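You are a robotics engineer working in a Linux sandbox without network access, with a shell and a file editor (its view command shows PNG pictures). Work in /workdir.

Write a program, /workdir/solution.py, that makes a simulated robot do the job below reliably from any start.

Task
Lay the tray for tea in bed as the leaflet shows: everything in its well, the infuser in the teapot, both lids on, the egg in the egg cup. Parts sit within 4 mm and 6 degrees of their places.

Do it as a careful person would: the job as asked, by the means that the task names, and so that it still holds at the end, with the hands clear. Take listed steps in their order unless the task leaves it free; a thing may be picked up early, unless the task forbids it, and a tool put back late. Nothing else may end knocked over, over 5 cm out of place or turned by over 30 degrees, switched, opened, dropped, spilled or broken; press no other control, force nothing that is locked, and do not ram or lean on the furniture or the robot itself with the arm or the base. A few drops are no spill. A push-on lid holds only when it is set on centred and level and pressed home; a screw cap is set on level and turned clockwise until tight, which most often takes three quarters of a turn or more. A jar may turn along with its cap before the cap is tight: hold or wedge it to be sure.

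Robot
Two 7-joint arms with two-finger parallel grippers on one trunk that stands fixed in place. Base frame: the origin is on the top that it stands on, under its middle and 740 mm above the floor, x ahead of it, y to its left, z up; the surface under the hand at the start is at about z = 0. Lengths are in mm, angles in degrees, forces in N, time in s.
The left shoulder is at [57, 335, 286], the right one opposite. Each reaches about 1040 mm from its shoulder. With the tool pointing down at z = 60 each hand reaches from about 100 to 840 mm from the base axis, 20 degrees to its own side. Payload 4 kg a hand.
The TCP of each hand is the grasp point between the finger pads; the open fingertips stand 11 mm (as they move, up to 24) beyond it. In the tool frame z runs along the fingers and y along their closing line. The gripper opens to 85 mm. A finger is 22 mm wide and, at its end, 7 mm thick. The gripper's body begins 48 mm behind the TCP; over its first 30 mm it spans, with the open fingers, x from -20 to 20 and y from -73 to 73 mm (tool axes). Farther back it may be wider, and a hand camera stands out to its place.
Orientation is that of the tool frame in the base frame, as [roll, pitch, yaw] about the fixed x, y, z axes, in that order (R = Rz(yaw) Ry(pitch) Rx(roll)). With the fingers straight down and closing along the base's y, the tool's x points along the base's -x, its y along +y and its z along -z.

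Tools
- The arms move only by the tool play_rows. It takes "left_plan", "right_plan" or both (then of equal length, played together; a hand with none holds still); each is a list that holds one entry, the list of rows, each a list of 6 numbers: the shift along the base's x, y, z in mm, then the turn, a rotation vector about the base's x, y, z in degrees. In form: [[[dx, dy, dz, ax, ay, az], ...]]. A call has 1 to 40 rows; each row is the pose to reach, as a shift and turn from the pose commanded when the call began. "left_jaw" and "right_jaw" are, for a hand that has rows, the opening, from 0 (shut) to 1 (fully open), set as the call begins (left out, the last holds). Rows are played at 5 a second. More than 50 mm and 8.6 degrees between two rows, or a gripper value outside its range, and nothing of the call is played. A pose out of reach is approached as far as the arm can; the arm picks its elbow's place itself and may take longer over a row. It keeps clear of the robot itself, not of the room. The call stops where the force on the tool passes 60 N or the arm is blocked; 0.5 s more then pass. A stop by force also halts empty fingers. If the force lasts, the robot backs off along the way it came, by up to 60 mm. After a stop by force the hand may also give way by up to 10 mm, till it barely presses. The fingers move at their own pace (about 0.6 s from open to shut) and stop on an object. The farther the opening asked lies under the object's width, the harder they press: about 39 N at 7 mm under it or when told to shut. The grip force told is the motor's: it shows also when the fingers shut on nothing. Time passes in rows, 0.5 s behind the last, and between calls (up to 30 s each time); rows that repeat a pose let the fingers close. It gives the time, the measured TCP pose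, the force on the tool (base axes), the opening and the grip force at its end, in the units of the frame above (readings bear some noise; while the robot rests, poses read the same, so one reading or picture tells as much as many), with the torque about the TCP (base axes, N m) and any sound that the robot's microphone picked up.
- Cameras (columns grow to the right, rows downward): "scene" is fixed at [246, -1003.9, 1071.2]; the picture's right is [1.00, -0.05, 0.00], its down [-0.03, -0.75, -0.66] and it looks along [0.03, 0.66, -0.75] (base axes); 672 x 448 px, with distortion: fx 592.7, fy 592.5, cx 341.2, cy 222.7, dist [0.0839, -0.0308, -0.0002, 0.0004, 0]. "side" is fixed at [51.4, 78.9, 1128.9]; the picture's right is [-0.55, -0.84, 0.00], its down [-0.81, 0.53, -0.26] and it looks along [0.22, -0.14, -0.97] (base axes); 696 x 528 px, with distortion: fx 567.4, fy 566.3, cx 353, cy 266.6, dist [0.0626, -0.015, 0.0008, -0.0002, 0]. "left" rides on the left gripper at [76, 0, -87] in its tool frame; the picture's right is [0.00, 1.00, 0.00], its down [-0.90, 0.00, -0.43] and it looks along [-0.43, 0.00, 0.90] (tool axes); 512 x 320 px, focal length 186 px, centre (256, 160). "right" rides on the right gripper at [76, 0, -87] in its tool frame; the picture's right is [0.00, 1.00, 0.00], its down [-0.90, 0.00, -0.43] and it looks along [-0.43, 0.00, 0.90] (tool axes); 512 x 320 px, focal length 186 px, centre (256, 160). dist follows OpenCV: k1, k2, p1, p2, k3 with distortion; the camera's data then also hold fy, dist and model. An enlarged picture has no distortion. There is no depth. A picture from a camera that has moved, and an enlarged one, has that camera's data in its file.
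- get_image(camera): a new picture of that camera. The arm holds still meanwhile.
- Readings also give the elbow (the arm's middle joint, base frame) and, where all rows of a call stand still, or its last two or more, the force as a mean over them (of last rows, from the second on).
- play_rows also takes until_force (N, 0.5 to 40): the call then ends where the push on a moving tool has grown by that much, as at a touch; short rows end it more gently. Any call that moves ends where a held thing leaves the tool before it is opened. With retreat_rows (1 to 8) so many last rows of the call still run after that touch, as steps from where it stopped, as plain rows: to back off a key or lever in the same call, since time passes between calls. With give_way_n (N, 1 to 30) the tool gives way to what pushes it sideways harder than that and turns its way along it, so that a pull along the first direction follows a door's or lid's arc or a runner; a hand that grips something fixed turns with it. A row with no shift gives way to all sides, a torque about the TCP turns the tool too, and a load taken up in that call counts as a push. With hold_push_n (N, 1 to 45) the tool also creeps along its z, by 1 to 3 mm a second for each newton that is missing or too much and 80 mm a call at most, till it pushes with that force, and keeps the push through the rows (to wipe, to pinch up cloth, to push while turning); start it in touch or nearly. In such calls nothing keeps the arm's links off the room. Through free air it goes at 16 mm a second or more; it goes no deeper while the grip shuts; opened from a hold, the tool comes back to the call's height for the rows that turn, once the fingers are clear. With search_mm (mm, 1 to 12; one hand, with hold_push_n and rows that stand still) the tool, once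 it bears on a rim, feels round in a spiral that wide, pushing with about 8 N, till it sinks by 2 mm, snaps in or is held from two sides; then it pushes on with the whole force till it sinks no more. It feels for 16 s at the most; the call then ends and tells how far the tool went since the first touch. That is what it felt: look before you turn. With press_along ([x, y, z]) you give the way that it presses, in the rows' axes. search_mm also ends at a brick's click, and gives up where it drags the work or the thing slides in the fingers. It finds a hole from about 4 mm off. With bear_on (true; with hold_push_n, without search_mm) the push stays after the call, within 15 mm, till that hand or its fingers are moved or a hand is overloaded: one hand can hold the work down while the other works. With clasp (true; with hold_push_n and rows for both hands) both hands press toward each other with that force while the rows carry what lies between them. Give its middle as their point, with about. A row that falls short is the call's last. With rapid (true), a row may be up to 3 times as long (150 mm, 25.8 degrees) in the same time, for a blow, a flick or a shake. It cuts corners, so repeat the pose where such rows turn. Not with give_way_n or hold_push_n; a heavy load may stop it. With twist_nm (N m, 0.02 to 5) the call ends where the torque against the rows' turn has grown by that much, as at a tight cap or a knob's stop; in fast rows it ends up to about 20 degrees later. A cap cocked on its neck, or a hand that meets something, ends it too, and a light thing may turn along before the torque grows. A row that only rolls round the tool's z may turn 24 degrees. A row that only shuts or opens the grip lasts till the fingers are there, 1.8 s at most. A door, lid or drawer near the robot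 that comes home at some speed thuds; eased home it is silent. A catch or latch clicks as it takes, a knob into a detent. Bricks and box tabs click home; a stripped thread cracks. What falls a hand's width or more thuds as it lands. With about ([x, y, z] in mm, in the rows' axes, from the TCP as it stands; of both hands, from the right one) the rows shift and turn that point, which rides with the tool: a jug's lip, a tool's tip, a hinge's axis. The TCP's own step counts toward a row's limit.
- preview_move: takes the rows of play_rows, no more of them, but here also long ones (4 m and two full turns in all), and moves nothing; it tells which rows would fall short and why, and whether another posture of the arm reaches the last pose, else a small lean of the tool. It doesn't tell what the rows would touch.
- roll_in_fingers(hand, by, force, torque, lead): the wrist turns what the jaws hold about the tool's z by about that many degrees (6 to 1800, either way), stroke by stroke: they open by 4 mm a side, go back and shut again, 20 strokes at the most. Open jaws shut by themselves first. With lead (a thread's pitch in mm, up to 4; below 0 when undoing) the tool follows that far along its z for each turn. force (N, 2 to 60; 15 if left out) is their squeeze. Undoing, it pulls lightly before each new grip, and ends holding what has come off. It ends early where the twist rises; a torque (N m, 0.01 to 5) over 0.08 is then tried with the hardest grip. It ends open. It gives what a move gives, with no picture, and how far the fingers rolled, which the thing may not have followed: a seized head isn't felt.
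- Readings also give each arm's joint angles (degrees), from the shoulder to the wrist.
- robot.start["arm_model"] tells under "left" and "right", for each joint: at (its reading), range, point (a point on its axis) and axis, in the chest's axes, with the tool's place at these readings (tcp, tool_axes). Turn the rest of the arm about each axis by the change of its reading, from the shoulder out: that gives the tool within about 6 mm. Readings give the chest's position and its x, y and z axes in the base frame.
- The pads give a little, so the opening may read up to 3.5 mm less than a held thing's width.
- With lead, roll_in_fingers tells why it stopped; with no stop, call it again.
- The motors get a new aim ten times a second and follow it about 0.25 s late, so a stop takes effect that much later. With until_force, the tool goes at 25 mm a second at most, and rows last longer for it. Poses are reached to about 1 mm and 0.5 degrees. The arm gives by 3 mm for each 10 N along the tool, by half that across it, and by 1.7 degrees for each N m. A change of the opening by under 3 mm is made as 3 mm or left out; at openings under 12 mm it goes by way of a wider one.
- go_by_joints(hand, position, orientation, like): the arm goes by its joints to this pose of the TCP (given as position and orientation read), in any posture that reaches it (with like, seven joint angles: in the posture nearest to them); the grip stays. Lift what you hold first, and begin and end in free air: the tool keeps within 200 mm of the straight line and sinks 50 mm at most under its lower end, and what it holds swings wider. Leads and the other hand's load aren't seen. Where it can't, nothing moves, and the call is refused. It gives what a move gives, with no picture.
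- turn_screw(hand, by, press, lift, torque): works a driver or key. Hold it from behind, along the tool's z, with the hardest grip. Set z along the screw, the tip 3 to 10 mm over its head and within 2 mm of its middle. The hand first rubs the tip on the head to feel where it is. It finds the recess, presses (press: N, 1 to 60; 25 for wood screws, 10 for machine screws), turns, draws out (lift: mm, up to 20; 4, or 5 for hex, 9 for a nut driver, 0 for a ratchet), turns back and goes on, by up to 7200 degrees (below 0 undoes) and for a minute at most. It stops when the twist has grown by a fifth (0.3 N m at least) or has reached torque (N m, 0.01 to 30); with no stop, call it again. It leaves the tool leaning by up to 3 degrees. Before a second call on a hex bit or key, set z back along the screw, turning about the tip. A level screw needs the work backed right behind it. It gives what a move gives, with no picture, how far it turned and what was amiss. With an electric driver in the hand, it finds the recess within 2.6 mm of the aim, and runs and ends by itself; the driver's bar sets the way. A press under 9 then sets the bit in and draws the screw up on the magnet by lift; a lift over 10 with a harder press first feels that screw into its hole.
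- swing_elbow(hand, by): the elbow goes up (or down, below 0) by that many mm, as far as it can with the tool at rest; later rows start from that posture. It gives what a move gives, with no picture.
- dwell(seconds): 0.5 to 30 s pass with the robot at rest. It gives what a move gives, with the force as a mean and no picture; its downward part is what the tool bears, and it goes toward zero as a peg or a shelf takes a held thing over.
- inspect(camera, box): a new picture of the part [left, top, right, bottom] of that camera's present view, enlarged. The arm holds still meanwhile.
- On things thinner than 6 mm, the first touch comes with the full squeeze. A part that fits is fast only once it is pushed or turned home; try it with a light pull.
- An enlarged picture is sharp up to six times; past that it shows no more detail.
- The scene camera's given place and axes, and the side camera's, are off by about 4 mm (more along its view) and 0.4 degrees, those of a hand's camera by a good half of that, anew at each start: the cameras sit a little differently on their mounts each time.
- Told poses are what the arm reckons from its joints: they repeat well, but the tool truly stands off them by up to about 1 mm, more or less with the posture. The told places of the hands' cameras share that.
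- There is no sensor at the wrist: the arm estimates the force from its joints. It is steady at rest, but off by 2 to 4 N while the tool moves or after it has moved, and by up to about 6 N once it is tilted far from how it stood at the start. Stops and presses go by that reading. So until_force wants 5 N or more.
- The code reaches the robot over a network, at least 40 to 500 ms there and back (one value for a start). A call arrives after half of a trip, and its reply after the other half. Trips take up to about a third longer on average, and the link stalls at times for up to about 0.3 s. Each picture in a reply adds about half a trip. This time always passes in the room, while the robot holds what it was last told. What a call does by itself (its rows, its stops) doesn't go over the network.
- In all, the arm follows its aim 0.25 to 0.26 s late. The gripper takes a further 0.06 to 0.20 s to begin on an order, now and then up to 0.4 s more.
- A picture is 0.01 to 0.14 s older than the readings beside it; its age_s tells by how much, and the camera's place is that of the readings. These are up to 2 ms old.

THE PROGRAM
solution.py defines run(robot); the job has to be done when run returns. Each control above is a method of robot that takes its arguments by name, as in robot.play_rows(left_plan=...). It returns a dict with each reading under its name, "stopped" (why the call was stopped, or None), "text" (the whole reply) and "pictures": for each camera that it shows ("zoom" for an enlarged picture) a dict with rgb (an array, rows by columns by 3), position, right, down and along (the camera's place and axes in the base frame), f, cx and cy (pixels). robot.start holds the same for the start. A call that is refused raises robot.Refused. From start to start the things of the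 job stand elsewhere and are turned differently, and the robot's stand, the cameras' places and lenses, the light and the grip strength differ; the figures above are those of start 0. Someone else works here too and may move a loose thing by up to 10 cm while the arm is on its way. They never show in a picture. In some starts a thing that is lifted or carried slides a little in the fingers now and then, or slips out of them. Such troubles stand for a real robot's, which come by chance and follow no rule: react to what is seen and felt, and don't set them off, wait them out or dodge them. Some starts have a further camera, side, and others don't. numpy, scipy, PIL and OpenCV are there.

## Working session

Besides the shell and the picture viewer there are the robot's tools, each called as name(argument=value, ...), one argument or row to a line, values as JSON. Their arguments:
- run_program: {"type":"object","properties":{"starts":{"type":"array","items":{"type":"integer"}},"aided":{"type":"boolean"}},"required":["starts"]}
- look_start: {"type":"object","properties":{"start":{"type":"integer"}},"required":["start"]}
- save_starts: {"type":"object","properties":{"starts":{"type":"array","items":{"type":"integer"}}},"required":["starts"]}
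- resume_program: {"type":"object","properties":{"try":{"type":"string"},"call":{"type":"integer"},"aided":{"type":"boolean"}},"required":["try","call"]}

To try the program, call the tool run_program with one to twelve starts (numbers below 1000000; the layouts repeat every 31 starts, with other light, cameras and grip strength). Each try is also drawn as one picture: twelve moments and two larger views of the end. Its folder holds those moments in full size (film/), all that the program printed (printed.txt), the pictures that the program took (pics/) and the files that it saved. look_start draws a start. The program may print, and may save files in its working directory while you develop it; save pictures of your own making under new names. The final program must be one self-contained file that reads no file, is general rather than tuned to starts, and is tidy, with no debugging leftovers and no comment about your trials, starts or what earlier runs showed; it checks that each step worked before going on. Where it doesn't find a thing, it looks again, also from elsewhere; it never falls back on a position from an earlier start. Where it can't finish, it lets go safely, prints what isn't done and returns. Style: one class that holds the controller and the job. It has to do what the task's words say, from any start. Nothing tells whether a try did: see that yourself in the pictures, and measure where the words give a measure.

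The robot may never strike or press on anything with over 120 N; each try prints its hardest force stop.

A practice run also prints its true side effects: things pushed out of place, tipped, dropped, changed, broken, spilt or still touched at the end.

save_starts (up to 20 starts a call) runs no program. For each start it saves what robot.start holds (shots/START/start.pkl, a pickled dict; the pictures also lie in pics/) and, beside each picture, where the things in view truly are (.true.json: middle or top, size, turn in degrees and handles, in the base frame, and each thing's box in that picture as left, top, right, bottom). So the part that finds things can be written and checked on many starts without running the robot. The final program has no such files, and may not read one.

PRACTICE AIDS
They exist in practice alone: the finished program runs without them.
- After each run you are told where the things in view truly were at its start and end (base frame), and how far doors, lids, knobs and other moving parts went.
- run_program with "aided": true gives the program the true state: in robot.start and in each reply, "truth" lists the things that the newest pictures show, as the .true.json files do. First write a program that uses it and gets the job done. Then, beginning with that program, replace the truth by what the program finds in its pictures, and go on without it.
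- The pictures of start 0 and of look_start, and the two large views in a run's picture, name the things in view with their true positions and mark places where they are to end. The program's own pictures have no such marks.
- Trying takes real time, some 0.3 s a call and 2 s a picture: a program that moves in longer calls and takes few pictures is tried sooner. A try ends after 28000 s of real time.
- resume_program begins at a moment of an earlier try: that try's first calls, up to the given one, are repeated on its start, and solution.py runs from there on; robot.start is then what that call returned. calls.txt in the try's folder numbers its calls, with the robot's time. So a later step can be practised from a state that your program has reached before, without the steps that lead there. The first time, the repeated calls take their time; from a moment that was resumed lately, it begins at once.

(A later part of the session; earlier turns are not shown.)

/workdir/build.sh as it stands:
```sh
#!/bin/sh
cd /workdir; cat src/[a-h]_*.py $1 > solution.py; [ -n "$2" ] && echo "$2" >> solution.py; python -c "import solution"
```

```bash
cd /workdir && cat src/h_class.py | sed -n 1,480p
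```

```text
# ----------------------------------------------------------------- the job

TILE = (104, 0, 408, 190)
HOVER_HEIGHT, CARRY_HEIGHTS = 140, (55, 85, 120, 160, 200)
RELEASE, STEPS, ROUNDS = 12, 12, 3
TOLERANCES, TOLERANCES_AGAIN = (2.8, 3.5, 4, 3.5), (3.8, 4.5, 5, 5)  # aside, in height, tilted, turned
PARKS = {"left": frame((260, 330, 400), tool_rotation(0)), "right": frame((240, -460, 400), tool_rotation(0))}
WAYPOINTS = {hand: [PARKS[hand]] + [frame((x, sign * y, z), tool_rotation(0))
                                    for z, x, y in product((330, 450), (450, 300), (50, 250))]
             for hand, sign in zip(HANDS, (1, -1))}
SURVEYS = [  # x, y, z, side, lean
    {"left": [(200, 330, 330, 0, -10), (350, 300, 330, 0, 0), (530, 300, 330, 0, 0), (500, 60, 330, 0, 0),
              (200, 60, 330, 0, -10), (330, -50, 260, 0, 0), (290, -50, 260, 180, 0)],
     "right": [(190, -460, 330, 0, -10), (350, -430, 330, 0, 0), (530, -430, 330, 0, 0), (530, -200, 330, 0, 0),
               (200, -170, 330, 0, -10), (330, -50, 260, 0, 0), (290, -50, 260, 180, 0)]},
    {"left": [(250, 400, 330, 45, -10), (480, 260, 330, -90, 10), (300, 230, 330, -90, 10), (400, 150, 330, 90, 10),
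              (200, 130, 330, -45, -10)],
     "right": [(220, -560, 330, -45, -10), (480, -400, 330, 90, 10), (280, -400, 330, 90, 10),
               (400, -250, 330, -90, 10), (200, -190, 330, 45, -10)]}]


def backed(tool, z):
    """The tool, drawn back from a grasp along the faces of its fingers till it is at this height."""
    way = UP - tool[:3, 1] * tool[2, 1]
    return shifted(tool, way / way[2] * (z - tool[2, 3]))


def hovering(tool):
    """The pose above a grasp in which the fingers clear all parts."""
    return backed(tool, max(tool[2, 3] + 55, HOVER_HEIGHT))


def gates(arm, tool):
    """High poses to leave a tool pose by, or to come to it by."""
    inward = unit((arm.shoulder - tool[:3, 3]) * (1, 1, 0))
    higher = [shifted(at_height(tool, z), inward * pull) for z, pull in (
        (210, 0), (215, 90), (220, -70), (290, 0), (295, 130), (370, 0)) if z > tool[2, 3] + 15]
    return [tool] * int(tool[2, 3] >= 195) + higher


def raised_postures(arm, angles):
    """Poses, with their joint angles, that lie round a posture and have the tool higher up."""
    draws = angles + np.random.default_rng(0).normal(0, 1, (300, 7)) * np.linspace(8, 35, 300)[:, None]
    stops = [(forward(arm, like)[2], like) for like in draws if np.all(leeway(arm, like) > JOINT_MARGINS)]
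    return [(pose, like) for pose, like in stops if pose[2, 3] > forward(arm, angles)[2][2, 3] + 50]


class TeaTray:
    """Holds the controller, what is known of the room, and the job.

    A step that goes wrong raises RuntimeError, after which the part is looked
    for again and the step is tried anew.
    """

    def __init__(self, robot):
        self.robot = robot
        self.readings, self.tools, self.things = {}, {}, {}
        self.load = None
        self.note(robot.start)
        self.arms = {hand: arm_model(robot.start, hand) for hand in HANDS}
        self.mounts = {hand: np.eye(4) for hand in HANDS}
        self.balances = {hand: np.zeros(3) for hand in HANDS}
        self.resting = {hand: self.body(hand) for hand in HANDS}
        self.parked = set()
        _, y, _, radius = np.vstack(list(self.resting.values())).T
        self.bounds = Record(far=680, left=max(435, max(y + radius) + 10), right=min(-565, min(y - radius) - 10))
        self.fixtures = MAST
        self.lost, self.unsure, self.laid, self.given_up = set(), set(), set(), set()
        self.refuted, self.cleared, self.stations, self.grasps = [], [], [], []

    # -- controller

    def note(self, reply):
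        self.readings.update(reply)
        for hand in HANDS:
            if hand + "_position" in reply:
                rotation = Rotation.from_euler("xyz", reply[hand + "_orientation"], degrees=True)
                self.tools[hand] = frame(reply[hand + "_position"], rotation.as_matrix())
        if self.load:
            self.things[self.load.name] = self.tools[self.load.hand] @ inverse(self.load.grip)
        return reply.get("stopped")

    def angles(self, hand):
        return np.array(self.readings[hand + "_joint angles"], float)

    def width(self, hand):
        return int(np.clip(round(self.readings[hand + "_gripper_width"]), 0, OPEN))

    def play(self, hand, path, **options):
        """Moves the tool through these poses; returns why it was stopped, if it was."""
        start = self.tools[hand]
        while path:
            rows = [step_between(start, pose) for pose in path[:40]]
            count = next((index + 1 for index, row in enumerate(rows) if norm(row[3:]) > 160), len(rows))
            plan = {hand + "_plan": [[row.tolist() for row in rows[:count]]]}
            if stopped := self.note(self.robot.play_rows(**plan, **options)):
                return stopped
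            start, path = path[count - 1], path[count:]
        return None

    def move(self, hand, path):
        """Moves the tool through poses in free air."""
        if stopped := self.play(hand, path):
            raise RuntimeError(f"the {hand} arm was stopped: {stopped}")
        if path and norm(path[-1][:3, 3] - self.tools[hand][:3, 3]) > 6:
            raise RuntimeError(f"the {hand} arm fell short")

    def set_jaw(self, hand, width):
        self.play(hand, [self.tools[hand]], **{hand + "_jaw": min(width / OPEN, 1.0)})

    def swing_to(self, hand, tool, angles):
        orientation = Rotation.from_matrix(tool[:3, :3]).as_euler("xyz", degrees=True)
        if stopped := self.note(self.robot.go_by_joints(
                hand=hand, position=tool[:3, 3].tolist(), orientation=orientation.tolist(), like=angles.tolist())):
            raise RuntimeError(f"the {hand} arm was stopped: {stopped}")

    def lens(self, hand, tool):
        """The whole view, without a picture, of a hand's camera at a tool pose."""
        shot = self.robot.start["pictures"][hand]
        return Record(camera=tool @ HAND_CAMERA @ self.mounts[hand], f=shot["f"],
                      centre=np.array([shot["cx"], shot["cy"]]))

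    def view(self, hand, shot):
        axes = Rotation.from_matrix(np.transpose([shot["right"], shot["down"], shot["along"]])).as_matrix()
        told = frame(shot["position"], axes)
        tool = told @ inverse(HAND_CAMERA)
        fingers = placed(tool, hand_balls(self.width(hand)))
        robot = np.vstack([fingers[fingers[:, 3] < 23] + (0, 0, 0, 1.2), self.arms[hand].pillar,
                           *arm_balls(self.arms[hand], self.angles(hand)), self.body(other(hand)), self.fixtures])
        return Record(hand=hand, tool=tool, image=np.float32(shot["rgb"]), told=told, camera=told @ self.mounts[hand],
                      f=shot["f"], centre=np.array([shot["cx"], shot["cy"]]) - 0.5,
                      robot=robot[norm(robot[:, :3] - told[:3, 3]) > robot[:, 3] + 10], balance=self.balances[hand])

    def picture(self, hand, point=None, radius=None):
        """A view of all that shows above the fingers, or enlarged round a point."""
        window = TILE
        if point is not None:
            lens = self.lens(hand, self.tools[hand])
            pixel, depth = project(lens, point)
            half = np.clip(1.1 * radius * lens.f / depth / lens.centre[1], 1 / 6, 1) * lens.centre
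            pixel = np.clip(pixel, half, 2 * lens.centre - half)
            window = np.r_[pixel - half, pixel + half]
        reply = self.robot.inspect(camera=hand, box=[int(round(edge)) for edge in window])
        view = self.view(hand, reply["pictures"]["zoom"])
        self.tools[hand] = view.tool
        self.note({})
        return view

    # -- keeping clear

    def body(self, hand):
        """Balls that cover a whole arm as it stands."""
        arm = self.arms[hand]
        return np.vstack([arm.pillar, *arm_balls(arm, self.angles(hand)),
                          placed(self.tools[hand], hand_balls(self.width(hand)))])

    def others(self, *names):
        return [(SHAPES[name], pose) for name, pose in self.things.items() if name not in names]

    def room_gap(self, balls, ignore=()):
        """How far each ball lies from the top, the walls, the shelf, the pillars and the things."""
        (x, y, z, radius), bounds = balls.T, self.bounds
        flat = np.min([z, bounds.far - x, bounds.left - y, np.maximum(y - bounds.right, bounds.far - 400 - x)], axis=0)
        return np.min([flat - radius, gap(balls, self.fixtures)]
                      + [distance(solid, pose, balls) for solid, pose in self.others(*ignore)], axis=0)

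    def hand_gaps(self, tools, width, ignore=()):
        """For each tool pose, how far the hand keeps from the room."""
        balls = np.vstack([placed(tool, hand_balls(width)) for tool in tools])
        pillars = np.vstack([arm.pillar for arm in self.arms.values()])
        return np.minimum(self.room_gap(balls, ignore), gap(balls, pillars)).reshape(len(tools), -1).min(axis=1)

    def track_gap(self, hand, track, width, ignore=()):
        """How far an arm and its hand keep from everything along a track of joint angles."""
        arm, hands, links, nearest = self.arms[hand], [], [], np.inf
        for angles in track:
            upper, fore = arm_balls(arm, angles)
            hands.append(placed(forward(arm, angles)[2], hand_balls(width)))
            links += [upper[2:], fore]
            nearest = min(nearest, gap(hands[-1], np.vstack([arm.pillar, upper])).min())
        balls = np.vstack(hands + links)
        return min(nearest, self.room_gap(balls, ignore).min(), gap(balls, self.resting[other(hand)]).min())

    def load_gap(self, name, poses, ignore=()):
        """How far a part keeps from the room at these poses."""
        balls = np.vstack([placed(pose, SHAPES[name].skin) for pose in poses])
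        pillars = np.vstack([arm.pillar for arm in self.arms.values()])
        return min(self.room_gap(balls, (name, *ignore)).min(), gap(balls, pillars).min())

    def clear_end(self, hand, angles, path, width, margin, ignore=()):
        """The joint angles at the end of a path, if the arm can follow it and keep clear."""
        track = follow(self.arms[hand], angles, path)
        return track[-1] if track and self.track_gap(hand, track, width, ignore) > margin else None

    def clear_swing(self, hand, start, end, margin):
        """Whether the arm can go by its joints from one posture straight to another."""
        track = np.linspace(start, end, int(np.abs(end - start).max() / 6) + 2)
        line = np.array([forward(self.arms[hand], angles)[2][:3, 3] for angles in track])
        stray = norm(line[:, None] - np.linspace(line[0], line[-1], 30)).min(axis=1).max()
        return (stray < 180 and line[:, 2].min() > min(line[[0, -1], 2]) - 40
                and self.track_gap(hand, track, self.width(hand)) > margin)

    def swings(self, hand, exits, stops, entries, margin):
        """The fewest stops, each a pose and its joint angles, that lead from an exit to an entry; or None."""
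        routes = [[leave] for leave in exits]
        while routes:
            for route, enter in sorted(product(routes, entries), key=lambda pair: pair[0][0][0][2, 3] + pair[1][0][2, 3]):
                if self.clear_swing(hand, route[-1][1], enter[1], margin):
                    return route + [enter]
            onward = [next((route + [stop] for route in routes if self.clear_swing(hand, route[-1][1], stop[1], margin)),
                           None) for stop in stops]
            routes, stops = list(filter(None, onward)), [stop for stop, route in zip(stops, onward) if not route]
        return None

    def travel(self, hand, target, tight=False):
        """Takes the empty hand to a pose, elbow up; returns False if there is no clear way.

        With tight, it makes do with less room and may go by its joints from low down.
        """
        arm, width, tool, angles = self.arms[hand], self.width(hand), self.tools[hand], self.angles(hand)
        wanted = posture(arm, target)
        if wanted is None or self.track_gap(hand, [wanted], width) < (4 if tight else 8):
            return False
        margin = min(3.5 if tight else 12, self.track_gap(hand, [angles], width) - 1.5)
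        end = self.clear_end(hand, angles, straight(tool, target, 25), width, margin) if margin > 5 else None
        if end is not None and norm(forward(arm, end)[0][3] - forward(arm, wanted)[0][3]) < 45 \
                and np.abs(end - wanted).max() < 50:
            self.take_turn(hand)
            self.move(hand, straight(tool, target))
            return True
        exits = [(gate, end) for gate in gates(arm, tool)
                 if (end := self.clear_end(hand, angles, straight(tool, gate, 25), width, margin)) is not None]
        entries = [(gate, start) for gate in gates(arm, target) if (start := posture(arm, gate)) is not None
                   and self.clear_end(hand, start, straight(gate, target, 25), width, 3.5 if tight else 7) is not None]
        stops = [(pose, like) for pose in WAYPOINTS[hand] if (like := posture(arm, pose)) is not None]
        stops += raised_postures(arm, angles) if tight else []
        route = entries and self.swings(hand, exits + [(tool, angles)] * tight, stops, entries, margin)
        if route:
            self.take_turn(hand)
            if route[0][0] is not tool:
                self.move(hand, straight(tool, route[0][0]))
            for stop, like in route[1:]:
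                self.swing_to(hand, stop, like)
            if route[-1][0] is not target:
                self.move(hand, straight(self.tools[hand], target))
        return bool(route)

    def take_turn(self, hand):
        """Only one arm at a time is away from its parking place."""
        if hand in self.parked:
            self.park(other(hand))
            self.parked.remove(hand)

    def park(self, hand):
        if hand not in self.parked:
            if not (self.travel(hand, PARKS[hand]) or self.travel(hand, PARKS[hand], tight=True)):
                raise RuntimeError(f"the {hand} arm has no clear way back")
            self.resting[hand] = self.body(hand)
            self.parked.add(hand)

    def clear_arms(self):
        """Raises both hands, draws them away from the walls and parks them."""
        for hand in HANDS:
            arm, angles, tool = self.arms[hand], self.angles(hand), self.tools[hand]
            raised, untwist = at_height(tool, 340), turn(-0.3 * angles[6] * forward(arm, angles)[1][6])
            inward = frame((tool[0, 3], np.clip(tool[1, 3], -380, 230), 340), untwist @ tool[:3, :3])
            path = straight(tool, raised) + straight(raised, inward)
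            while path and not follow(arm, angles, path):
                path.pop()
            self.move(hand, path)
            self.resting[hand] = self.body(hand)
        for hand in HANDS:
            self.park(hand)

    # -- looking

    def look_from(self, point, sides, incline, reach, others):
        """Takes a camera to where it sees a point from one of these azimuths; returns its hand, or None."""
        options = []
        for side in sides:
            eye = point + reach * (heading(side) * np.sin(np.radians(incline)) + UP * np.cos(np.radians(incline)))
            if any(behind(solid, to_own(pose, point[None]), to_own(pose, eye), 8)[0] for solid, pose in others):
                continue
            for hand, twist, lean in product(HANDS, (0, -40, 40, -80, 80, -130, 130, 180), (0, -15, -30, -45, 20, 40, 60)):
                rotation = tool_rotation(side + twist, lean)
                tool = frame(eye - rotation @ HAND_CAMERA[:3, 3], rotation)
                column, row = project(self.lens(hand, tool), point)[0]
                if abs(column - 256) > 130 or not 55 < row < 150 or (angles := posture(self.arms[hand], tool)) is None:
                    continue
                effort = np.abs(angles - self.angles(hand))[[1, 3, 4, 5, 6]].max() + 50 * (hand in self.parked)
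                effort += (norm(point - self.arms[hand].shoulder) / 50) ** 2 + 0.3 * abs(angles[6]) + 0.2 * abs(column - 256)
                options.append((effort + 0.5 * abs(lean), hand, tool, angles, eye))
        for _, hand, tool, angles, eye in sorted(options, key=lambda option: option[0])[:60]:
            robot = np.vstack([self.arms[hand].pillar, *arm_balls(self.arms[hand], angles), self.resting[other(hand)], MAST])
            if not behind_balls(point[None], eye, robot + (0, 0, 0, 12))[0] and self.travel(hand, tool):
                return hand
        return None

    def survey_views(self, stations):
        views = []
        for hand in HANDS:
            for x, y, z, side, lean in stations[hand]:
                if self.travel(hand, frame((x, y, z), tool_rotation(side, lean))):
                    views.append(self.picture(hand))
        return views

    def survey(self):
        """Finds the tray, calibrates both hand cameras on it, and finds all else."""
        first_views = [self.view(hand, self.robot.start["pictures"][hand]) for hand in HANDS]
        self.clear_arms()
        views = []
        for stations in SURVEYS:
            views += self.survey_views(stations)
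            tray = find_tray(views)
            if tray.score > 0.2:
                break
        else:
            raise RuntimeError("the tray wasn't found")
        errors = mount_errors(tray.pose, views)
        self.things["tray"], self.mounts = errors.tray, errors.mounts
        for view in views + first_views:
            view.camera = view.told @ self.mounts[view.hand]
        for hand in HANDS:
            self.balances[hand][:] = deck_chroma(errors.tray, [view for view in views if view.hand == hand])
        table, leaflet = find_table_and_leaflet(errors.tray, views + first_views)
        (far, left), right = table + TABLE_SIZE / 2, table[1] - TABLE_SIZE[1] / 2
        self.bounds = Record(far=far, left=left, right=right)
        self.fixtures = np.vstack([MAST, (far - 65, left - 70, 55, 75)])
        for view in views:
            view.robot = np.vstack([view.robot, self.fixtures[-1]])
        self.things["leaflet"] = leaflet.pose
        self.spot(LOOKS, views)

    def spot(self, names, views, around=None, fallen=False):
        """Searches the views for these parts, all over the table or round a point; tells if all are there."""
        area = self.bounds.far - TABLE_SIZE[0], self.bounds.right, self.bounds.far, self.bounds.left
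        if around is not None:
            area = np.r_[np.maximum(area[:2], around[:2] - 190), np.minimum(area[2:], around[:2] + 190)]
        known = {name: pose for name, pose in self.things.items() if name not in names and name not in self.lost}
        found = find_parts(names, views, area, known, self.refuted, fallen)
        self.things.update(found)
        self.lost -= set(found)
        self.laid -= set(found)
        self.unsure |= set(found)
        for name, pose in found.items():
            if name != "egg" and tilt(pose) < 30:
                self.observe(name, nearest_views(views, middle_of(name, pose)), 5)
        return len(found) == len(names)

    def views_round(self, point, reach, radius=None):
        """Views of a point from above and three sides: wide ones, or of this radius."""
        views = []
        for first in (180, 60, -60):
            if hand := self.look_from(point, first + np.array([0, -25, 25, -50, 50]), 22, reach, []):
                views.append(self.picture(hand, *(point, radius) if radius else ()))
        return views

    def search(self, name):
        """Looks for a part that isn't where it was: round its last place, then all over."""
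        if name in self.things:
            last, others = self.things[name], self.others(name, *self.lost)
            below = on_level(name, last, support(name, last, others))
            views = self.views_round(middle_of(name, below), 380)
            seats = [self.seat(name)] * self.in_place(PARTS[name].host)
            for guess in [last, below] + seats:
                seen = measure(name, guess, views, others, 16, 2 * np.array(LOOSE))
                if seen.merit > PLAIN + 0.1:
                    self.things[name] = seen.pose
                    self.lost.remove(name)
                    self.laid.discard(name)
                    self.unsure.add(name)
                    return True
            if self.spot([name], views, last[:3, 3], fallen=True):
                return True
        views = []
        for stations in SURVEYS[::-1]:
            views += self.survey_views(stations)
            if self.spot([name], views, fallen=True):
                return True
        return False

    def find_tray_again(self):
        """Finds the tray where it has been moved to; what was on it is taken to have gone along."""
        last, riders = self.things["tray"], list(filter(self.in_place, PARTS))
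        views = self.views_round(last[:3, 3], 420)
        tray = max(fit(SHAPES["tray"], last, views, self.others("tray"), 12, (6, 6, .5, .1, .1, 3)), find_tray(views),
                   key=lambda seen: seen.score)
        if tray.score < 0.2:
            raise RuntimeError("the tray wasn't found")
        for name in ["tray"] + riders:
            self.things[name] = tray.pose @ inverse(last) @ self.things[name]
        self.lost.remove("tray")

    def observe(self, name, views, reach=10, spread=LOOSE):
        """Measures a part anew near its last pose; returns whether it is there, or None if it is hidden."""
        others = self.others(name, *self.lost)
        if name == "egg" and not far_apart(views):  # how it leans shows only from two sides
            spread = np.r_[spread[:3], .3, .3, 4]
        seen = measure(name, self.things[name], views, others, reach, spread)
        if seen.count < 28:
            return None
        if seen.merit < SEEN and (seen.score < PLAIN or (name == "egg" and (seen.score < 0.55 or seen.colour < 0.05))):
            return False
        self.things[name], sure = with_turn(name, seen.pose, views, others)
        if sure:
            self.unsure.discard(name)
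        if self.load and self.load.name == name:
            self.load.grip = inverse(self.things[name]) @ self.tools[self.load.hand]
        elif name in PARTS and self.sits(name, self.things[name]):
            self.laid.add(name)
        else:
            self.laid.discard(name)
        return True

    def close_up(self, hand, name):
        return self.picture(hand, middle_of(name, self.things[name]), SHAPES[name].size + 8)

    def confirm(self, name, views, reach=10, spread=LOOSE):
        if self.observe(name, views, reach, spread) is False:
            self.miss(name)
            raise RuntimeError(f"the {name} isn't where it was")

    def miss(self, name):
        self.lost.add(name)
        self.refuted.append((name, self.things[name]))

    def study(self, name):
        """Looks at a part from close by, side after side, till its turn is known."""
        spec, pose, views = PARTS[name], self.things[name], []
        apart = [(solid, at) for solid, at in self.others(name) if norm((at - pose)[:2, 3]) > 12]
        first = 180 if spec.mark is None else azimuth(pose[:, 0]) + spec.mark
        for side, incline, reach in product(first + np.array([0, 110, -110, 180, 55, -55]), (45, 30), (240, 330)):
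            middle = middle_of(name, self.things[name])
            if any(abs(wrapped(azimuth(view.camera[:3, 3] - middle) - side)) < 35 for view in views):
                continue
            if hand := self.look_from(middle, side + np.array([0, -15, 15, -30, 30]), incline, reach, apart):
                views.append(self.close_up(hand, name))
                self.confirm(name, views)
                if name not in self.unsure:
                    return
        if len(views) < 2:
            raise RuntimeError("it can't be seen well enough")
        self.unsure.discard(name)

    def watch(self, view, *known):
        """Finds again whatever a wide view shows to have left its place."""
        for name in set(self.things) & set(LOOKS) - set(known) - self.lost:
            pose, others = self.things[name], self.others(name)
            edges = gather(SHAPES[name], pose, [view], others, 6, "body")
            whole = len(outline(SHAPES[name], to_own(pose, view.camera[:3, 3]), "body"))
            if edges and len(edges.place) > 0.7 * whole and nearest_edges(edges, np.zeros(6), 2)[0].mean() < 0.3:
                self.lost.add(name)
                self.spot([name], [view], pose[:3, 3])

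    # -- planning

    def seat(self, name):
        """The pose that a part has in its place: on its host, drawn a little toward the middle of their well."""
        spec, tray = PARTS[name], self.things["tray"]
        position, base = to_base(self.things[spec.host], spec.seat), spec
        while base.host != "tray":
            base = PARTS[base.host]
        aside = (to_base(tray, base.seat) - position) * (1, 1, 0)
        return standing(position + unit(aside) * min(norm(aside), 0.7), azimuth(tray[:, 0]))

    def rim_round(self, name, pose):
        """The height of the egg cup's rim if the part is the egg and sits in it, else None."""
        if name == "egg" and "egg cup" in self.things:
            rim = to_base(self.things["egg cup"], UP * LOOKS["egg cup"].rim[0])
            if norm(to_base(pose, UP * PARTS[name].height) - rim) < 9:
                return rim[2]
        return None

    def sits(self, name, pose):
        """Whether a part at a pose is on its seat. One that has passed before is given more play."""
        spec = PARTS[name]
        if spec.host not in self.things:
            return False
        seat = self.seat(name)
        miss = middle_of(name, pose) - middle_of(name, seat)
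```

```bash
cd /workdir && cat src/h_class.py | sed -n 480,900p
```

```text
        miss = middle_of(name, pose) - middle_of(name, seat)
        twist = wrapped(azimuth(pose[:, 0]) - azimuth(seat[:, 0]), spec.period) if spec.period else 0
        errors = np.array([norm(miss[:2]), abs(miss[2]), tilt(pose), abs(twist)])
        return bool(np.all(errors < (TOLERANCES_AGAIN if name in self.laid else TOLERANCES)))

    def in_place(self, name):
        return name == "tray" or (name in self.laid - self.lost and self.in_place(PARTS[name].host))

    def end_costs(self, pose, grips, width, ignore):
        """What it costs each hand to come down on a part at a pose in each grip, and its wrist's angle there."""
        tools = [pose @ grip for grip in grips.values()]
        rooms = np.min([self.hand_gaps([backed(tool, tool[2, 3] + rise) for tool in tools], width, ignore)
                        for rise in (0, 20, 45)], axis=0)
        costs = {}
        for hand, (key, tool, room) in product(HANDS, zip(grips, tools, rooms)):
            arm = self.arms[hand]
            if room > 2 and (angles := posture(arm, tool)) is not None:
                slack = leeway(arm, angles)
                reach = norm(tool[:2, 3] - arm.shoulder[:2])
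                links = np.vstack(arm_balls(arm, angles))[2:]
                x, y, _, radius = links.T
                apart = min(gap(np.vstack([links, placed(tool, hand_balls(85)[-13:])]), self.resting[other(hand)]).min(),
                            np.min([self.bounds.far - x, self.bounds.left - y] - radius))
                if apart > 8:
                    cost = 70 / room + 100 / apart + 25 / slack.min() + 200 / slack[6] + reach / 60
                    costs[hand, key] = cost, angles[6]
        return costs

    def options(self, name, poses, station, opening):
        """The grips and hands that may take a part from one of these poses to its place, or to a station.

        Each has its cost; one that leaves the part turned wrongly, to be gripped once more, costs most.
        """
        spec, rim, options = PARTS[name], self.rim_round(name, poses[0]), []
        grips = {hold: grip_for(name, poses[0], hold, rim) for hold in holds(name, poses[0], rim)}
        rooms = {hold: finger_room(name, poses[0], grip, opening) for hold, grip in grips.items()
                 if abs((poses[0] @ grip)[2, 1]) < 0.52 and (poses[0] @ grip)[2, 2] < -0.4}
        from_above = {hold: grips[hold] for hold, room in rooms.items() if room > 1.5}
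        if not from_above:
            return []
        if station is None:
            leaving = self.end_costs(self.seat(name), grips, spec.width + RELEASE, [name, *{spec.host} - {"tray"}])
        else:
            leaving = self.end_costs(station, from_above, spec.width + RELEASE, [name])
        for pose in poses:
            taking = self.end_costs(pose, from_above, opening, [name] + [spec.host] * (rim is not None))
            for (hand, hold), (cost, wrist) in taking.items():
                (side, lean, offset), grip = hold, grips[hold]
                cost += 30 / rooms[hold] + 15 * lies(pose) * abs((pose @ grip)[2, 1])
                cost += 12 * sum(norm(step_between(pose @ grip, tried)) < 22 for tried in self.grasps)
                cost += 0.35 * (abs(lean) if station is None else 180 - tilt(pose @ grip))
                cost += 0 if rim is None else 150 * abs(grip[2, 1])
                cost += 0 if spec.mark is None else 0.03 * abs(wrapped(side - spec.mark))
                for yaw in range(0, 360, 15) if station is None and rim is None else [0]:
                    if end := leaving.get((hand, ((side + yaw) % 360, lean, offset))):
                        wrong = abs(wrapped(yaw, spec.period)) if spec.period else 0
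                        total = cost + end[0] + 0.04 * abs(end[1] - wrist) + (150 + wrong if wrong else 0)
                        options.append(Record(cost=total, name=name, hand=hand, hold=hold, grip=grip, yaw=yaw,
                                              home=pose, rim=rim, station=station, opening=opening))
        return options

    def plans(self, name, poses, station=None):
        """Those options that work out in thought, the cheapest first."""
        spec, tried = PARTS[name], []
        options = self.options(name, poses, station, spec.opening)
        if len(poses) == 1 and (not options or lies(poses[0])):
            options += self.options(name, poses, station, int(spec.width) + 10)
        for plan in sorted(options, key=lambda option: option.cost):
            likes = [each for each in tried if each.hand == plan.hand and each.home is plan.home
                     and abs(wrapped(each.yaw - plan.yaw)) < 40 and norm(turn_vector(each.grip @ inverse(plan.grip))) < 25]
            if len(likes) < 2 - (len(poses) > 1) and len(tried) < 80 - 50 * (len(poses) > 1):
                tried.append(plan)
                if self.feasible(plan):
                    yield plan

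    def detours(self, name):
        """Plans that set a part down on a free, flat spot: best one from which it can go straight to its place."""
        pose, middle, sites = self.things[name], middle_of(name, self.things[name]), []
        spots = [to_base(self.things["tray"], PARTS["cup"].seat)] * (name == "egg") + self.cleared
        for spot in sorted(spots, key=lambda spot: norm(spot - middle) + 4 * max(330 - spot[0], 0))[:5]:
            stations = [on_level(name, nudged(pose, np.r_[spot - middle, 0, 0, yaw], middle), spot[2])
                        for yaw in sorted(range(-180, 180, 30), key=abs)]
            stations = [station for station in stations if self.load_gap(name, [shifted(station, UP * 16)]) > 9
                        and all(norm(step_between(station, used)) > 25 for used in self.stations)]
            for onward in islice(self.plans(name, stations), 3) if stations else ():
                yield from self.plans(name, [pose], onward.home)
            sites += stations[:7]
        for station in sites:
            yield from self.plans(name, [pose], station)

    def goal(self, plan):
        if plan.station is not None:
            return plan.station
        if plan.rim is not None:
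            return standing(self.seat(plan.name)[:3, 3], azimuth(plan.home[:, 0]))
        return self.seat(plan.name) @ standing((0, 0, 0), plan.yaw)

    def feasible(self, plan, care=1.0):
        """Plays a plan through in thought. Care scales the margins that it has to keep."""
        spec, arm, tool = PARTS[plan.name], self.arms[plan.hand], plan.home @ plan.grip
        angles = posture(arm, hovering(tool)) if care == 1 else self.angles(plan.hand)
        track = angles is not None and follow(arm, angles, straight(hovering(tool), tool, 15), care)
        ignore = [plan.name] + [spec.host] * (plan.rim is not None)
        return bool(track and self.track_gap(plan.hand, track, plan.opening, ignore) > 1.9 * care
                    and self.carry_path(plan, track[-1], self.goal(plan), care))

    def byways(self, load, goal):
        """The corners of a few short ways for the held part that lead round the other parts and not over them."""
        name = load.name
        start, end = (middle_of(name, pose)[:2] for pose in (self.things[name], goal))
        cells = np.stack(np.meshgrid(np.arange(0, 750, 10), np.arange(-800, 700, 10), indexing="ij"), axis=-1)
        spots = np.pad(cells.reshape(-1, 2), ((0, 0), (0, 2)))
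        parts = np.vstack([placed(pose, SHAPES[each].skin[::2]) for each, pose in self.things.items()
                           if each in PARTS and each != name]) * (1, 1, 0, 1)
        room = gap(spots, parts) - SHAPES[name].high[0]
        cramped = self.room_gap(spots + (0, 0, 200, 105)) < 0
        cramped |= norm(spots[:, :2] - self.arms[load.hand].shoulder[:2]) < 245
        tolls = (1 + 8 * np.clip(1 - room / 25, 0, 1) + 20 * cramped).reshape(cells.shape[:2])
        points = np.vstack([start, end, cells[12:60:3, ::4].reshape(-1, 2)])
        points = points[np.abs(points[:, 1] - (start[1] + end[1]) / 2) < abs(start[1] - end[1]) / 2 + 100]
        legs = points - points[:, None]
        passed = points[:, None, None] + legs[:, :, None] * np.linspace(0.03, 0.97, 16)[:, None]
        costs = norm(legs) * sample(np.float32(tolls), (passed - cells[0, 0])[..., ::-1] / 10).mean(axis=2)
        totals, ways = costs[0][:, None] + costs + costs[1], []
        for pair in np.transpose(np.unravel_index(np.argsort(totals, axis=None)[:1500], totals.shape)):
            if totals[tuple(pair)] < 0.9 * costs[0, 1] and all(norm(points[pair] - way).max() > 45 for way in ways):
                ways.append(points[pair])
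        return ways[:8]

    def carry_path(self, load, angles, goal, care, ways=None):
        """A low, clear way for the tool with a part in it, from these joint angles to over a goal; or None.

        It leads past the corners of one of the ways, if any are given, or else nearly straight.
        """
        name, spec, arm = load.name, PARTS[load.name], self.arms[load.hand]
        start, end, to_part = forward(arm, angles)[2], goal @ load.grip, inverse(load.grip)
        feet = [foot(name, tool @ to_part) for tool in (start, end)]
        first, last = (middle_of(name, tool @ to_part)[:2] for tool in (start, end))
        if len(SHAPES[name].balls) and self.room_gap(placed(goal, SHAPES[name].balls), [name]).min() < 3 * care - 3:
            return None
        if ways is None:
            choices = product((16, 2 + 5 * care), CARRY_HEIGHTS, [[(first + last) / 2 + (x, 0)] for x in (0, -80, 80)])
        else:
            choices = product([10], CARRY_HEIGHTS[:2], ways)
        for (margin, height, corners), long_way in product(choices, (False, True)):
            up = shifted(start, UP * max(height - feet[0], 18))
            over = shifted(end, UP * max(height - feet[1], spec.sink + 22))
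            corners = np.pad([first, *corners, last], ((0, 0), (0, 1)))
            length = norm(np.diff(corners, axis=0)).sum()
            line = straight(up, over, 36 * norm(over[:3, 3] - up[:3, 3]) / max(length, 1) + 0.01, long_way)
            across = [shifted(tool, (point - middle_of(name, tool @ to_part)) * (1, 1, 0))
                      for tool, point in zip(line, spaced(corners, max(length, 1e-6) / len(line))[1:])]
            across = [pose for pair in zip([up] + across, across) for pose in straight(*pair, 45)]
            between = [pose for pair in zip([up] + across, across) for pose in straight(*pair, 20)]
            if self.load_gap(name, [tool @ to_part for tool in [up] + between]) < margin:
                continue
            lift = straight(start, up, 20)
            track = follow(arm, angles, lift + between + straight(over, end, 15), care)
            if track is None:
                continue
            carrying, lowering = track[len(lift) - 1:len(lift + between)], track[len(lift + between):]
            if self.track_gap(load.hand, carrying, int(spec.width), [name]) > 0.7 * margin and self.track_gap(
                    load.hand, lowering, int(spec.width + RELEASE), [name, *{spec.host} - {"tray"}]) > 4 * care - 2:
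                return lift + across
        return None

    # -- handling

    def hover(self, plan, tight):
        """Brings the open hand over a plan's grasp; returns False if there is no clear way."""
        hand, hover = plan.hand, hovering(plan.home @ plan.grip)
        if abs(self.width(hand) - plan.opening) > 3:
            self.set_jaw(hand, plan.opening)
        if not self.travel(hand, hover, tight):
            return False
        wanted = posture(self.arms[hand], hover)
        if not self.feasible(plan, 0.9) and self.clear_swing(hand, self.angles(hand), wanted, 6):
            self.swing_to(hand, hover, wanted)
        return True

    def approach(self, name):
        """Brings a hand over a part, in a way that lets it reach its place; returns that plan, or None."""
        cramped = []
        for plan in islice(chain(self.plans(name, [self.things[name]]), self.detours(name)), 12):
            if self.hover(plan, False):
                return plan
            cramped.append(plan)
        return next((plan for plan in cramped if self.hover(plan, True)), None)

    def aim(self, plan):
        """Fits a plan to where its part is now known to be; returns the tool's pose for the grasp."""
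        plan.home = self.things[plan.name]
        plan.grip = grip_for(plan.name, plan.home, plan.hold, plan.rim)
        return plan.home @ plan.grip

    def pick(self, plan):
        """Comes down on a part, looking as it goes, and grips it."""
        name, hand, spec = plan.name, plan.hand, PARTS[plan.name]
        planned, wide = plan.home @ plan.grip, self.picture(hand)
        self.watch(wide, name)
        if not self.observe(name, [self.close_up(hand, name)]):
            self.miss(name)
            self.spot([name], [wide], planned[:3, 3])
            raise RuntimeError("it isn't where it was")
        tool = self.aim(plan)
        change = step_between(planned, tool)
        if norm(change[:3]) > 8 or norm(change[3:]) > 10:
            raise RuntimeError("it stands otherwise than planned")
        self.grasps.append(tool)
        if not self.feasible(plan, 0.6):
            raise RuntimeError("there is less room than planned")
        self.move(hand, straight(self.tools[hand], backed(tool, self.tools[hand][2, 3])))
        self.play(hand, straight(self.tools[hand], backed(tool, tool[2, 3] + 30), 12), until_force=7)
        for _ in range(3):
            self.confirm(name, [self.close_up(hand, name)], 6)
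            tool = self.aim(plan)
            if norm(tool[:3, 3] - self.tools[hand][:3, 3]) < 1.2:
                break
            level = backed(tool, self.tools[hand][2, 3])
            self.play(hand, [*straight(self.tools[hand], level, 4), *straight(level, tool, 4)], until_force=7)
        if norm(tool[:3, 3] - self.tools[hand][:3, 3]) > 3:
            raise RuntimeError("the fingers didn't get round it")
        self.set_jaw(hand, spec.squeeze)
        if not self.gripping(hand, name):
            self.set_jaw(hand, plan.opening)
            self.unsure.add(name)
            raise RuntimeError("the fingers didn't close on it as they should")
        self.load = plan
        self.load.grip = inverse(self.things[name]) @ self.tools[hand]

    def gripping(self, hand, name, play=4):
        spec, width = PARTS[name], self.readings[hand + "_gripper_width"]
        return abs(width - spec.width) < play and width > spec.squeeze + 1.5

    def carry(self, goal):
        load, hand = self.load, self.load.hand
        ways = self.byways(load, goal)
        path = (self.carry_path(load, self.angles(hand), goal, 0.8, ways) or self.carry_path(load, self.angles(hand), goal, 0.8)
                or self.carry_path(load, self.angles(hand), goal, 0.25))
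        if path is None:
            raise RuntimeError("there is no clear way to carry it")
        self.move(hand, path)

    def sight(self):
        """Measures the held part and its seat in the same pictures."""
        name, hand, host = self.load.name, self.load.hand, PARTS[self.load.name].host
        held, seat = middle_of(name, self.things[name]), middle_of(name, self.seat(name))
        views = [self.picture(hand), self.picture(hand, (held + seat) / 2, SHAPES[name].size + 8 + norm(held - seat) / 4)]
        if not self.observe(name, views[1:]) and self.observe(name, views[1:], 22, 2.5 * np.array(LOOSE)) is False:
            raise RuntimeError("it isn't seen in the fingers")
        tray = fit(SHAPES["tray"], self.things["tray"], views, self.others("tray"), 5, (1.5, 1.5, .4, .05, .05, .3))
        if tray.score > 0.2:
            self.things["tray"] = tray.pose
        elif tray.count > 100:
            self.lost.add("tray")
            raise RuntimeError("the tray isn't where it was")
        if host != "tray":
            self.confirm(host, views[1:], 5, SNUG)
        return views[0]

    def put(self):
        """Lines the held part up over its seat, and lowers it till it is felt and seen to sit."""
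        load = self.load
        name, hand, spec = load.name, load.hand, PARTS[load.name]
        self.watch(self.sight(), name, spec.host)
        for _ in range(4):
            for _ in range(3):
                entry = shifted(self.goal(load) @ load.grip, UP * (spec.sink + 6))
                level = at_height(entry, max(entry[2, 3], self.tools[hand][2, 3]))
                self.move(hand, straight(self.tools[hand], level, 20) + straight(level, entry, 15))
                self.sight()
                if norm(self.things[name][:2, 3] - self.goal(load)[:2, 3]) < 2.5 and tilt(self.things[name]) < 2.5:
                    break
            seated = self.goal(load) @ load.grip
            level = at_height(seated, self.tools[hand][2, 3])
            self.play(hand, straight(self.tools[hand], level, 2) + straight(level, shifted(seated, -2.5 * UP), 2.2),
                      until_force=6)
            self.observe(name, [self.close_up(hand, name)], 6)
            if self.things[name][2, 3] - self.goal(load)[2, 3] < min(spec.sink - 4.2, 14) and tilt(self.things[name]) < 4:
                return
            self.move(hand, straight(self.tools[hand], shifted(self.tools[hand], UP * 8), 4))
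        raise RuntimeError("it doesn't go into its seat")

    def release(self):
        """Opens the fingers a little, lifts the hand clear and looks at what it has left."""
        load, self.load = self.load, None
        self.unsure.add(load.name)
        if norm((self.things[load.name] - self.goal(load))[:3, 3]) < 15:
            self.things[load.name] = at_height(self.things[load.name], self.goal(load)[2, 3])
        self.set_jaw(load.hand, PARTS[load.name].width + RELEASE)
        self.withdraw(load.hand)
        if self.observe(load.name, [self.close_up(load.hand, load.name)], 14) is False:
            self.lost.add(load.name)
        elif not self.in_place(load.name):
            self.unsure.add(load.name)
        elif tilt(load.home) < 3 and load.home[2, 3] < 12 and self.load_gap(load.name, [shifted(load.home, UP * 20)]) > 12:
            self.cleared.append(load.home[:3, 3])

    def withdraw(self, hand):
        tool = self.tools[hand]
        if tool[2, 3] < 200:
            path = straight(tool, hovering(tool), 15)
            while path and not follow(self.arms[hand], self.angles(hand), path):
                path.pop()
            self.move(hand, path)

    def lower(self):
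        """Lowers the held part till it is felt to stand, and lets go."""
        name, hand = self.load.name, self.load.hand
        tool, height = self.tools[hand], foot(name, self.things[name])
        self.play(hand, straight(tool, shifted(tool, -UP * (height + 2)), 4), until_force=6)
        self.release()

    def set_down(self, pose):
        self.carry(pose)
        self.lower()

    def attempt(self, step, *arguments):
        """Takes a step; tells what went wrong, if anything did, and returns whether nothing did."""
        try:
            step(*arguments)
        except Exception as setback:
            print(f"{step.__name__}({', '.join(map(str, arguments))}): {setback}")
            return False
        return True

    def give_back(self, on_the_spot):
        """Sets the held part down where it came from, or where it is."""
        name, hand = self.load.name, self.load.hand
        self.set_jaw(hand, PARTS[name].squeeze)
        if not self.gripping(hand, name, 0.5 * PARTS[name].width):
            self.lost.add(name)
            self.load = None
        elif on_the_spot:
            self.lower()
        else:
            self.set_down(self.load.home)

    def recover(self):
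        """After a setback: leaves the hands empty and clear of the things."""
        for on_the_spot in (False, False, True):
            if self.load:
                self.attempt(self.give_back, on_the_spot)
        for hand in set(HANDS) - self.parked:
            if self.tools[hand][2, 3] < HOVER_HEIGHT - 5:
                self.attempt(self.withdraw, hand)

    def locate(self, name):
        """Makes sure of where a part is."""
        if "tray" in self.lost:
            self.find_tray_again()
        if (name not in self.things or name in self.lost) and not self.search(name):
            self.given_up.add(name)
            raise RuntimeError("it wasn't found")
        if name in self.unsure:
            self.study(name)

    def lay(self, name):
        """Takes a part one step toward its place, unless it proves to be there."""
        self.locate(name)
        if self.in_place(name) or not self.in_place(PARTS[name].host):
            return
        if (plan := self.approach(name)) is None:
            self.unsure.add(name)
            self.given_up.add(name)
            raise RuntimeError("no grasp takes it to its place")
        self.pick(plan)
        if plan.station is not None:
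            self.stations.append(plan.station)
            self.set_down(plan.station)
            return
        self.carry(self.goal(plan))
        self.put()
        self.release()

    def review(self):
        """Looks the tray over from three sides; a part that seems out of place is to be studied."""
        views = self.views_round(self.things["tray"][:3, 3] + UP * 50, 340, 190)
        for name in filter(self.in_place, PARTS):
            others = self.others(name, *self.lost)
            seen = measure(name, self.things[name], views, others, 8, SNUG)
            if name != "infuser" and seen.count >= 28 and not (
                    seen.score > PLAIN and self.sits(name, with_turn(name, seen.pose, views, others)[0])):
                self.unsure.add(name)

    def wanting(self):
        """The parts, in the leaflet's order, that are out of place or in doubt and whose seats are ready."""
        return [name for name, spec in PARTS.items() if name not in self.given_up
                and self.in_place(spec.host) and (name in self.unsure or not self.in_place(name))]

    def lay_all(self):
        """One round: lays every part that wants it, giving a part up after too many steps."""
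        steps = []
        while names := self.wanting():
            steps.append(names[0])
            if not self.attempt(self.lay, names[0]):
                self.recover()
            if steps.count(names[0]) == STEPS:
                self.given_up.add(names[0])

    def work(self):
        if self.attempt(self.survey):
            self.lay_all()
            for _ in range(ROUNDS):
                grasps = len(self.grasps)
                self.attempt(self.review)
                self.given_up.clear()
                self.lay_all()
                if len(self.grasps) == grasps:
                    break
        for hand in HANDS:
            self.attempt(self.park, hand)
        missing = [name for name in PARTS if name in self.unsure or not self.in_place(name)]
        print("Not done, or not seen to be: " + ", ".join(missing) if missing else "The tray is laid.")


def run(robot):
    TeaTray(robot).work()
```

```bash
cd /workdir && cat dev/harness.py; ./build.sh dev/harness.py && echo built
```

```text
def run(robot):
    import sys,json,time,traceback,pickle; out=sys.stdout; sys.stdout=open("log.txt","w",buffering=1); np.set_printoptions(precision=1,suppress=True,linewidth=190)
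    N={'teapot':'small green teapot','infuser':'steel infuser','teapot lid':'green teapot lid','sugar pot':'white sugar pot','milk jug':'white milk jug','sugar lid':'white sugar lid','timer':'red sand timer','egg cup':'blue egg cup','egg':'boiled egg','cup':'yellow cup','tray':'bamboo bed tray','leaflet':'tea tray leaflet'}
    T={}; shots=[]; calls=[0]; J=[]; busy=set(); R={v:k for k,v in N.items()}
    class Proxy:
        def __getattr__(s,k):
            f=getattr(robot,k)
            if k in('start','Refused'): return f
            def g(**a):
                r=f(**a); calls[0]+=1
                if J and J[0].load: busy.add(J[0].load.name)
                for t in r.get('truth') or []:
                    o=T.get(t['name']); n=R.get(t['name'],t['name']); T[t['name']]=t
                    if o and n not in busy and (norm(np.subtract(o['centre'],t['centre']))>3.5): print('      ! #%d MOVED %s %s -> %s tilt %s'%(calls[0],n,o['centre'],t['centre'],t.get('tilt',0)))
                    if n in busy and not (J[0].load and J[0].load.name==n): busy.discard(n)
                if r.get('stopped') or 'microphone' in r.get('text','') : print('      ! #%d'%calls[0],str(r.get('stopped'))[:90],[l[:150] for l in r['text'].split('\n') if 'microphone' in l or 'sound' in l] or '')
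                return r
            return g
    job=TeaTray(Proxy()); J.append(job)
    def err(n):
        t=T.get(N.get(n))
        if not t or n not in job.things: return ''
        p=job.things[n]; c=to_base(p,np.array([0,{'milk jug':9,'cup':14.5}.get(n,0),t['size'][2]/2]))
        return 'ERR %s yaw %.1f ttilt %s'%(c-t['centre'],wrapped(azimuth(p[:,0])-t['yaw'],getattr(LOOKS.get(n),'period',360) or 1e-3),t.get('tilt',0))
    def wrap(k,after=None):
        f=getattr(job,k)
        def g(*a,**kw):
            if not after: print('%5.0f #%d p%d %s %s'%(job.readings['time'],calls[0],len(shots),k,' '.join(x if isinstance(x,str) else '%s %s %s yaw %s%s%s'%(x.name,x.hand,x.hold,x.yaw,' STATION'*(x.station is not None),' RIM'*(x.rim is not None)) for x in a if isinstance(x,(str,Record)))))
            r=f(*a,**kw)
            if after: after(r,*a)
            return r
        g.__name__=k; setattr(job,k,g)
    for k in('lay','search','study','pick','carry','put','release','lower','recover','review','find_tray_again'): wrap(k)
    wrap('picture',lambda v,*a:shots.append(dict(hand=v.hand,width=job.width(v.hand),things=dict(job.things),camera=v.camera,robot=v.robot,balance=v.balance.copy(),angles={h:job.angles(h) for h in HANDS},bounds=job.bounds,truth=dict(T))))
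    def attempt(step,*a):
        try: step(*a)
        except Exception as e:
            print('%s%s: %s'%(getattr(step,'__name__',''),a,e))
            if not isinstance(e,(RuntimeError,robot.Refused)): traceback.print_exc(file=sys.stdout); print('CRASH',file=out)
            if 'way back' in str(e): print('      angles',job.angles('left'),job.angles('right'))
            return False
        return True
    job.attempt=attempt
    if 'DROP' in globals():
        rng=np.random.default_rng(int(abs(robot.start['right_position'][0]*10))+globals().get('SEED',0)); mv=job.move; when={n:rng.uniform(0,1) for n in rng.permutation(DROP)[:globals().get('NDROP',4)]}; stage=[0]
        print('DROPS',when)
        def mv1(h,path):
            n=job.load.name if job.load else None
            if n in when and len(path)>1:
                u=when[n]
                if u>.72: when[n]=-(u-.72)/.28
                else:
                    k=int(len(path)*(abs(u) if u<0 else u/.72)); k=min(max(k,1),len(path)-1); del when[n]; mv(h,path[:k])
                    job.play(h,path[k:k+3],**{h+'_jaw':min(1,(PARTS[n].width+16)/85)}); job.play(h,[job.tools[h]]*3); raise RuntimeError('DROPPED at %s'%job.things[n][:3,3].round())
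            mv(h,path)
        job.move=mv1
    last=[None]; m0=measure
    def m1(*a,**k): last[0]=m0(*a,**k); return last[0]
    globals()['measure']=m1
    def obs(r,n,*a):
        p=job.things[n]; s=last[0]; ok=n in PARTS and PARTS[n].host in job.things
        print('        p%d %s %s s%.2f c%.2f n%d tilt %.1f %s %s'%(len(shots)-1,n,{True:'ok',False:'UNSEEN',None:'HIDDEN'}[r],s.score,s.colour,s.count,tilt(p),'off %s'%step_between(job.seat(n),p,middle_of(n,p))[[0,1,2,5]] if ok and norm((job.seat(n)-p)[:2,3])<25 else p[:3,3],err(n)),'?'*(n in job.unsure))
    wrap('observe',obs)
    wrap('spot',lambda r,names,*a:print('      spot',list(names)[:2],r,'lost',job.lost,[n for n in names if n not in job.things],[(T[N[n]]['centre'],T[N[n]].get('tilt',0)) for n in list(names)[:1] if N.get(n) in T]))
    wrap('survey',lambda r:print('%5.0f surveyed'%job.readings['time'],[int(v) for v in vars(job.bounds).values()],'tray',err('tray'),'leaflet',err('leaflet')[:30],'egg',err('egg'),'%.0f'%tilt(job.things.get('egg',np.eye(4))),T.get('succulent',{}).get('centre')))
    wrap('set_jaw',lambda r,h,w:w in(0,35) and print('      jaw',h,w,job.readings[h+'_gripper_width'],job.readings[h+'_grasp_force'],'lean %.0f'%(180-tilt(job.tools[h]))))
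    if 'ONLY' in globals():
        w0=job.wanting; job.wanting=lambda:[n for n in w0() if n in ONLY]
    try: job.work()
    except Exception: traceback.print_exc(file=sys.stdout); print('CRASH',file=out)
    print('end',job.readings['time'],'cpu %.0f'%time.process_time()); pickle.dump(shots,open('shots.pkl','wb'))
    if N['tray'] in T:
        tr=standing(np.multiply(T[N['tray']]['centre'],(1,1,0)),T[N['tray']]['yaw']); res=[]
        def nom(n): return np.zeros(3) if n=='tray' else nom(PARTS[n].host)+PARTS[n].seat
        for n in globals().get('ONLY',PARTS):
            t=T.get(N[n])
            if not t: continue
            d=to_own(tr,np.array(t['centre']))-nom(n)-(0,{'milk jug':9,'cup':14.5}.get(n,0),t['size'][2]/2); y=wrapped(t['yaw']-azimuth(tr[:,0]),PARTS[n].period or 1e-3)
            res.append('%s %.1f/%.0f/%.0f%s'%(n,norm(d),y,t.get('tilt',0),' BAD'*bool(norm(d)>3.5 or abs(y)>5 or t.get('tilt',0)>5)))
        print('TRUE',', '.join(res))
    print([n for n in PARTS if not job.in_place(n)],file=out)
built
```

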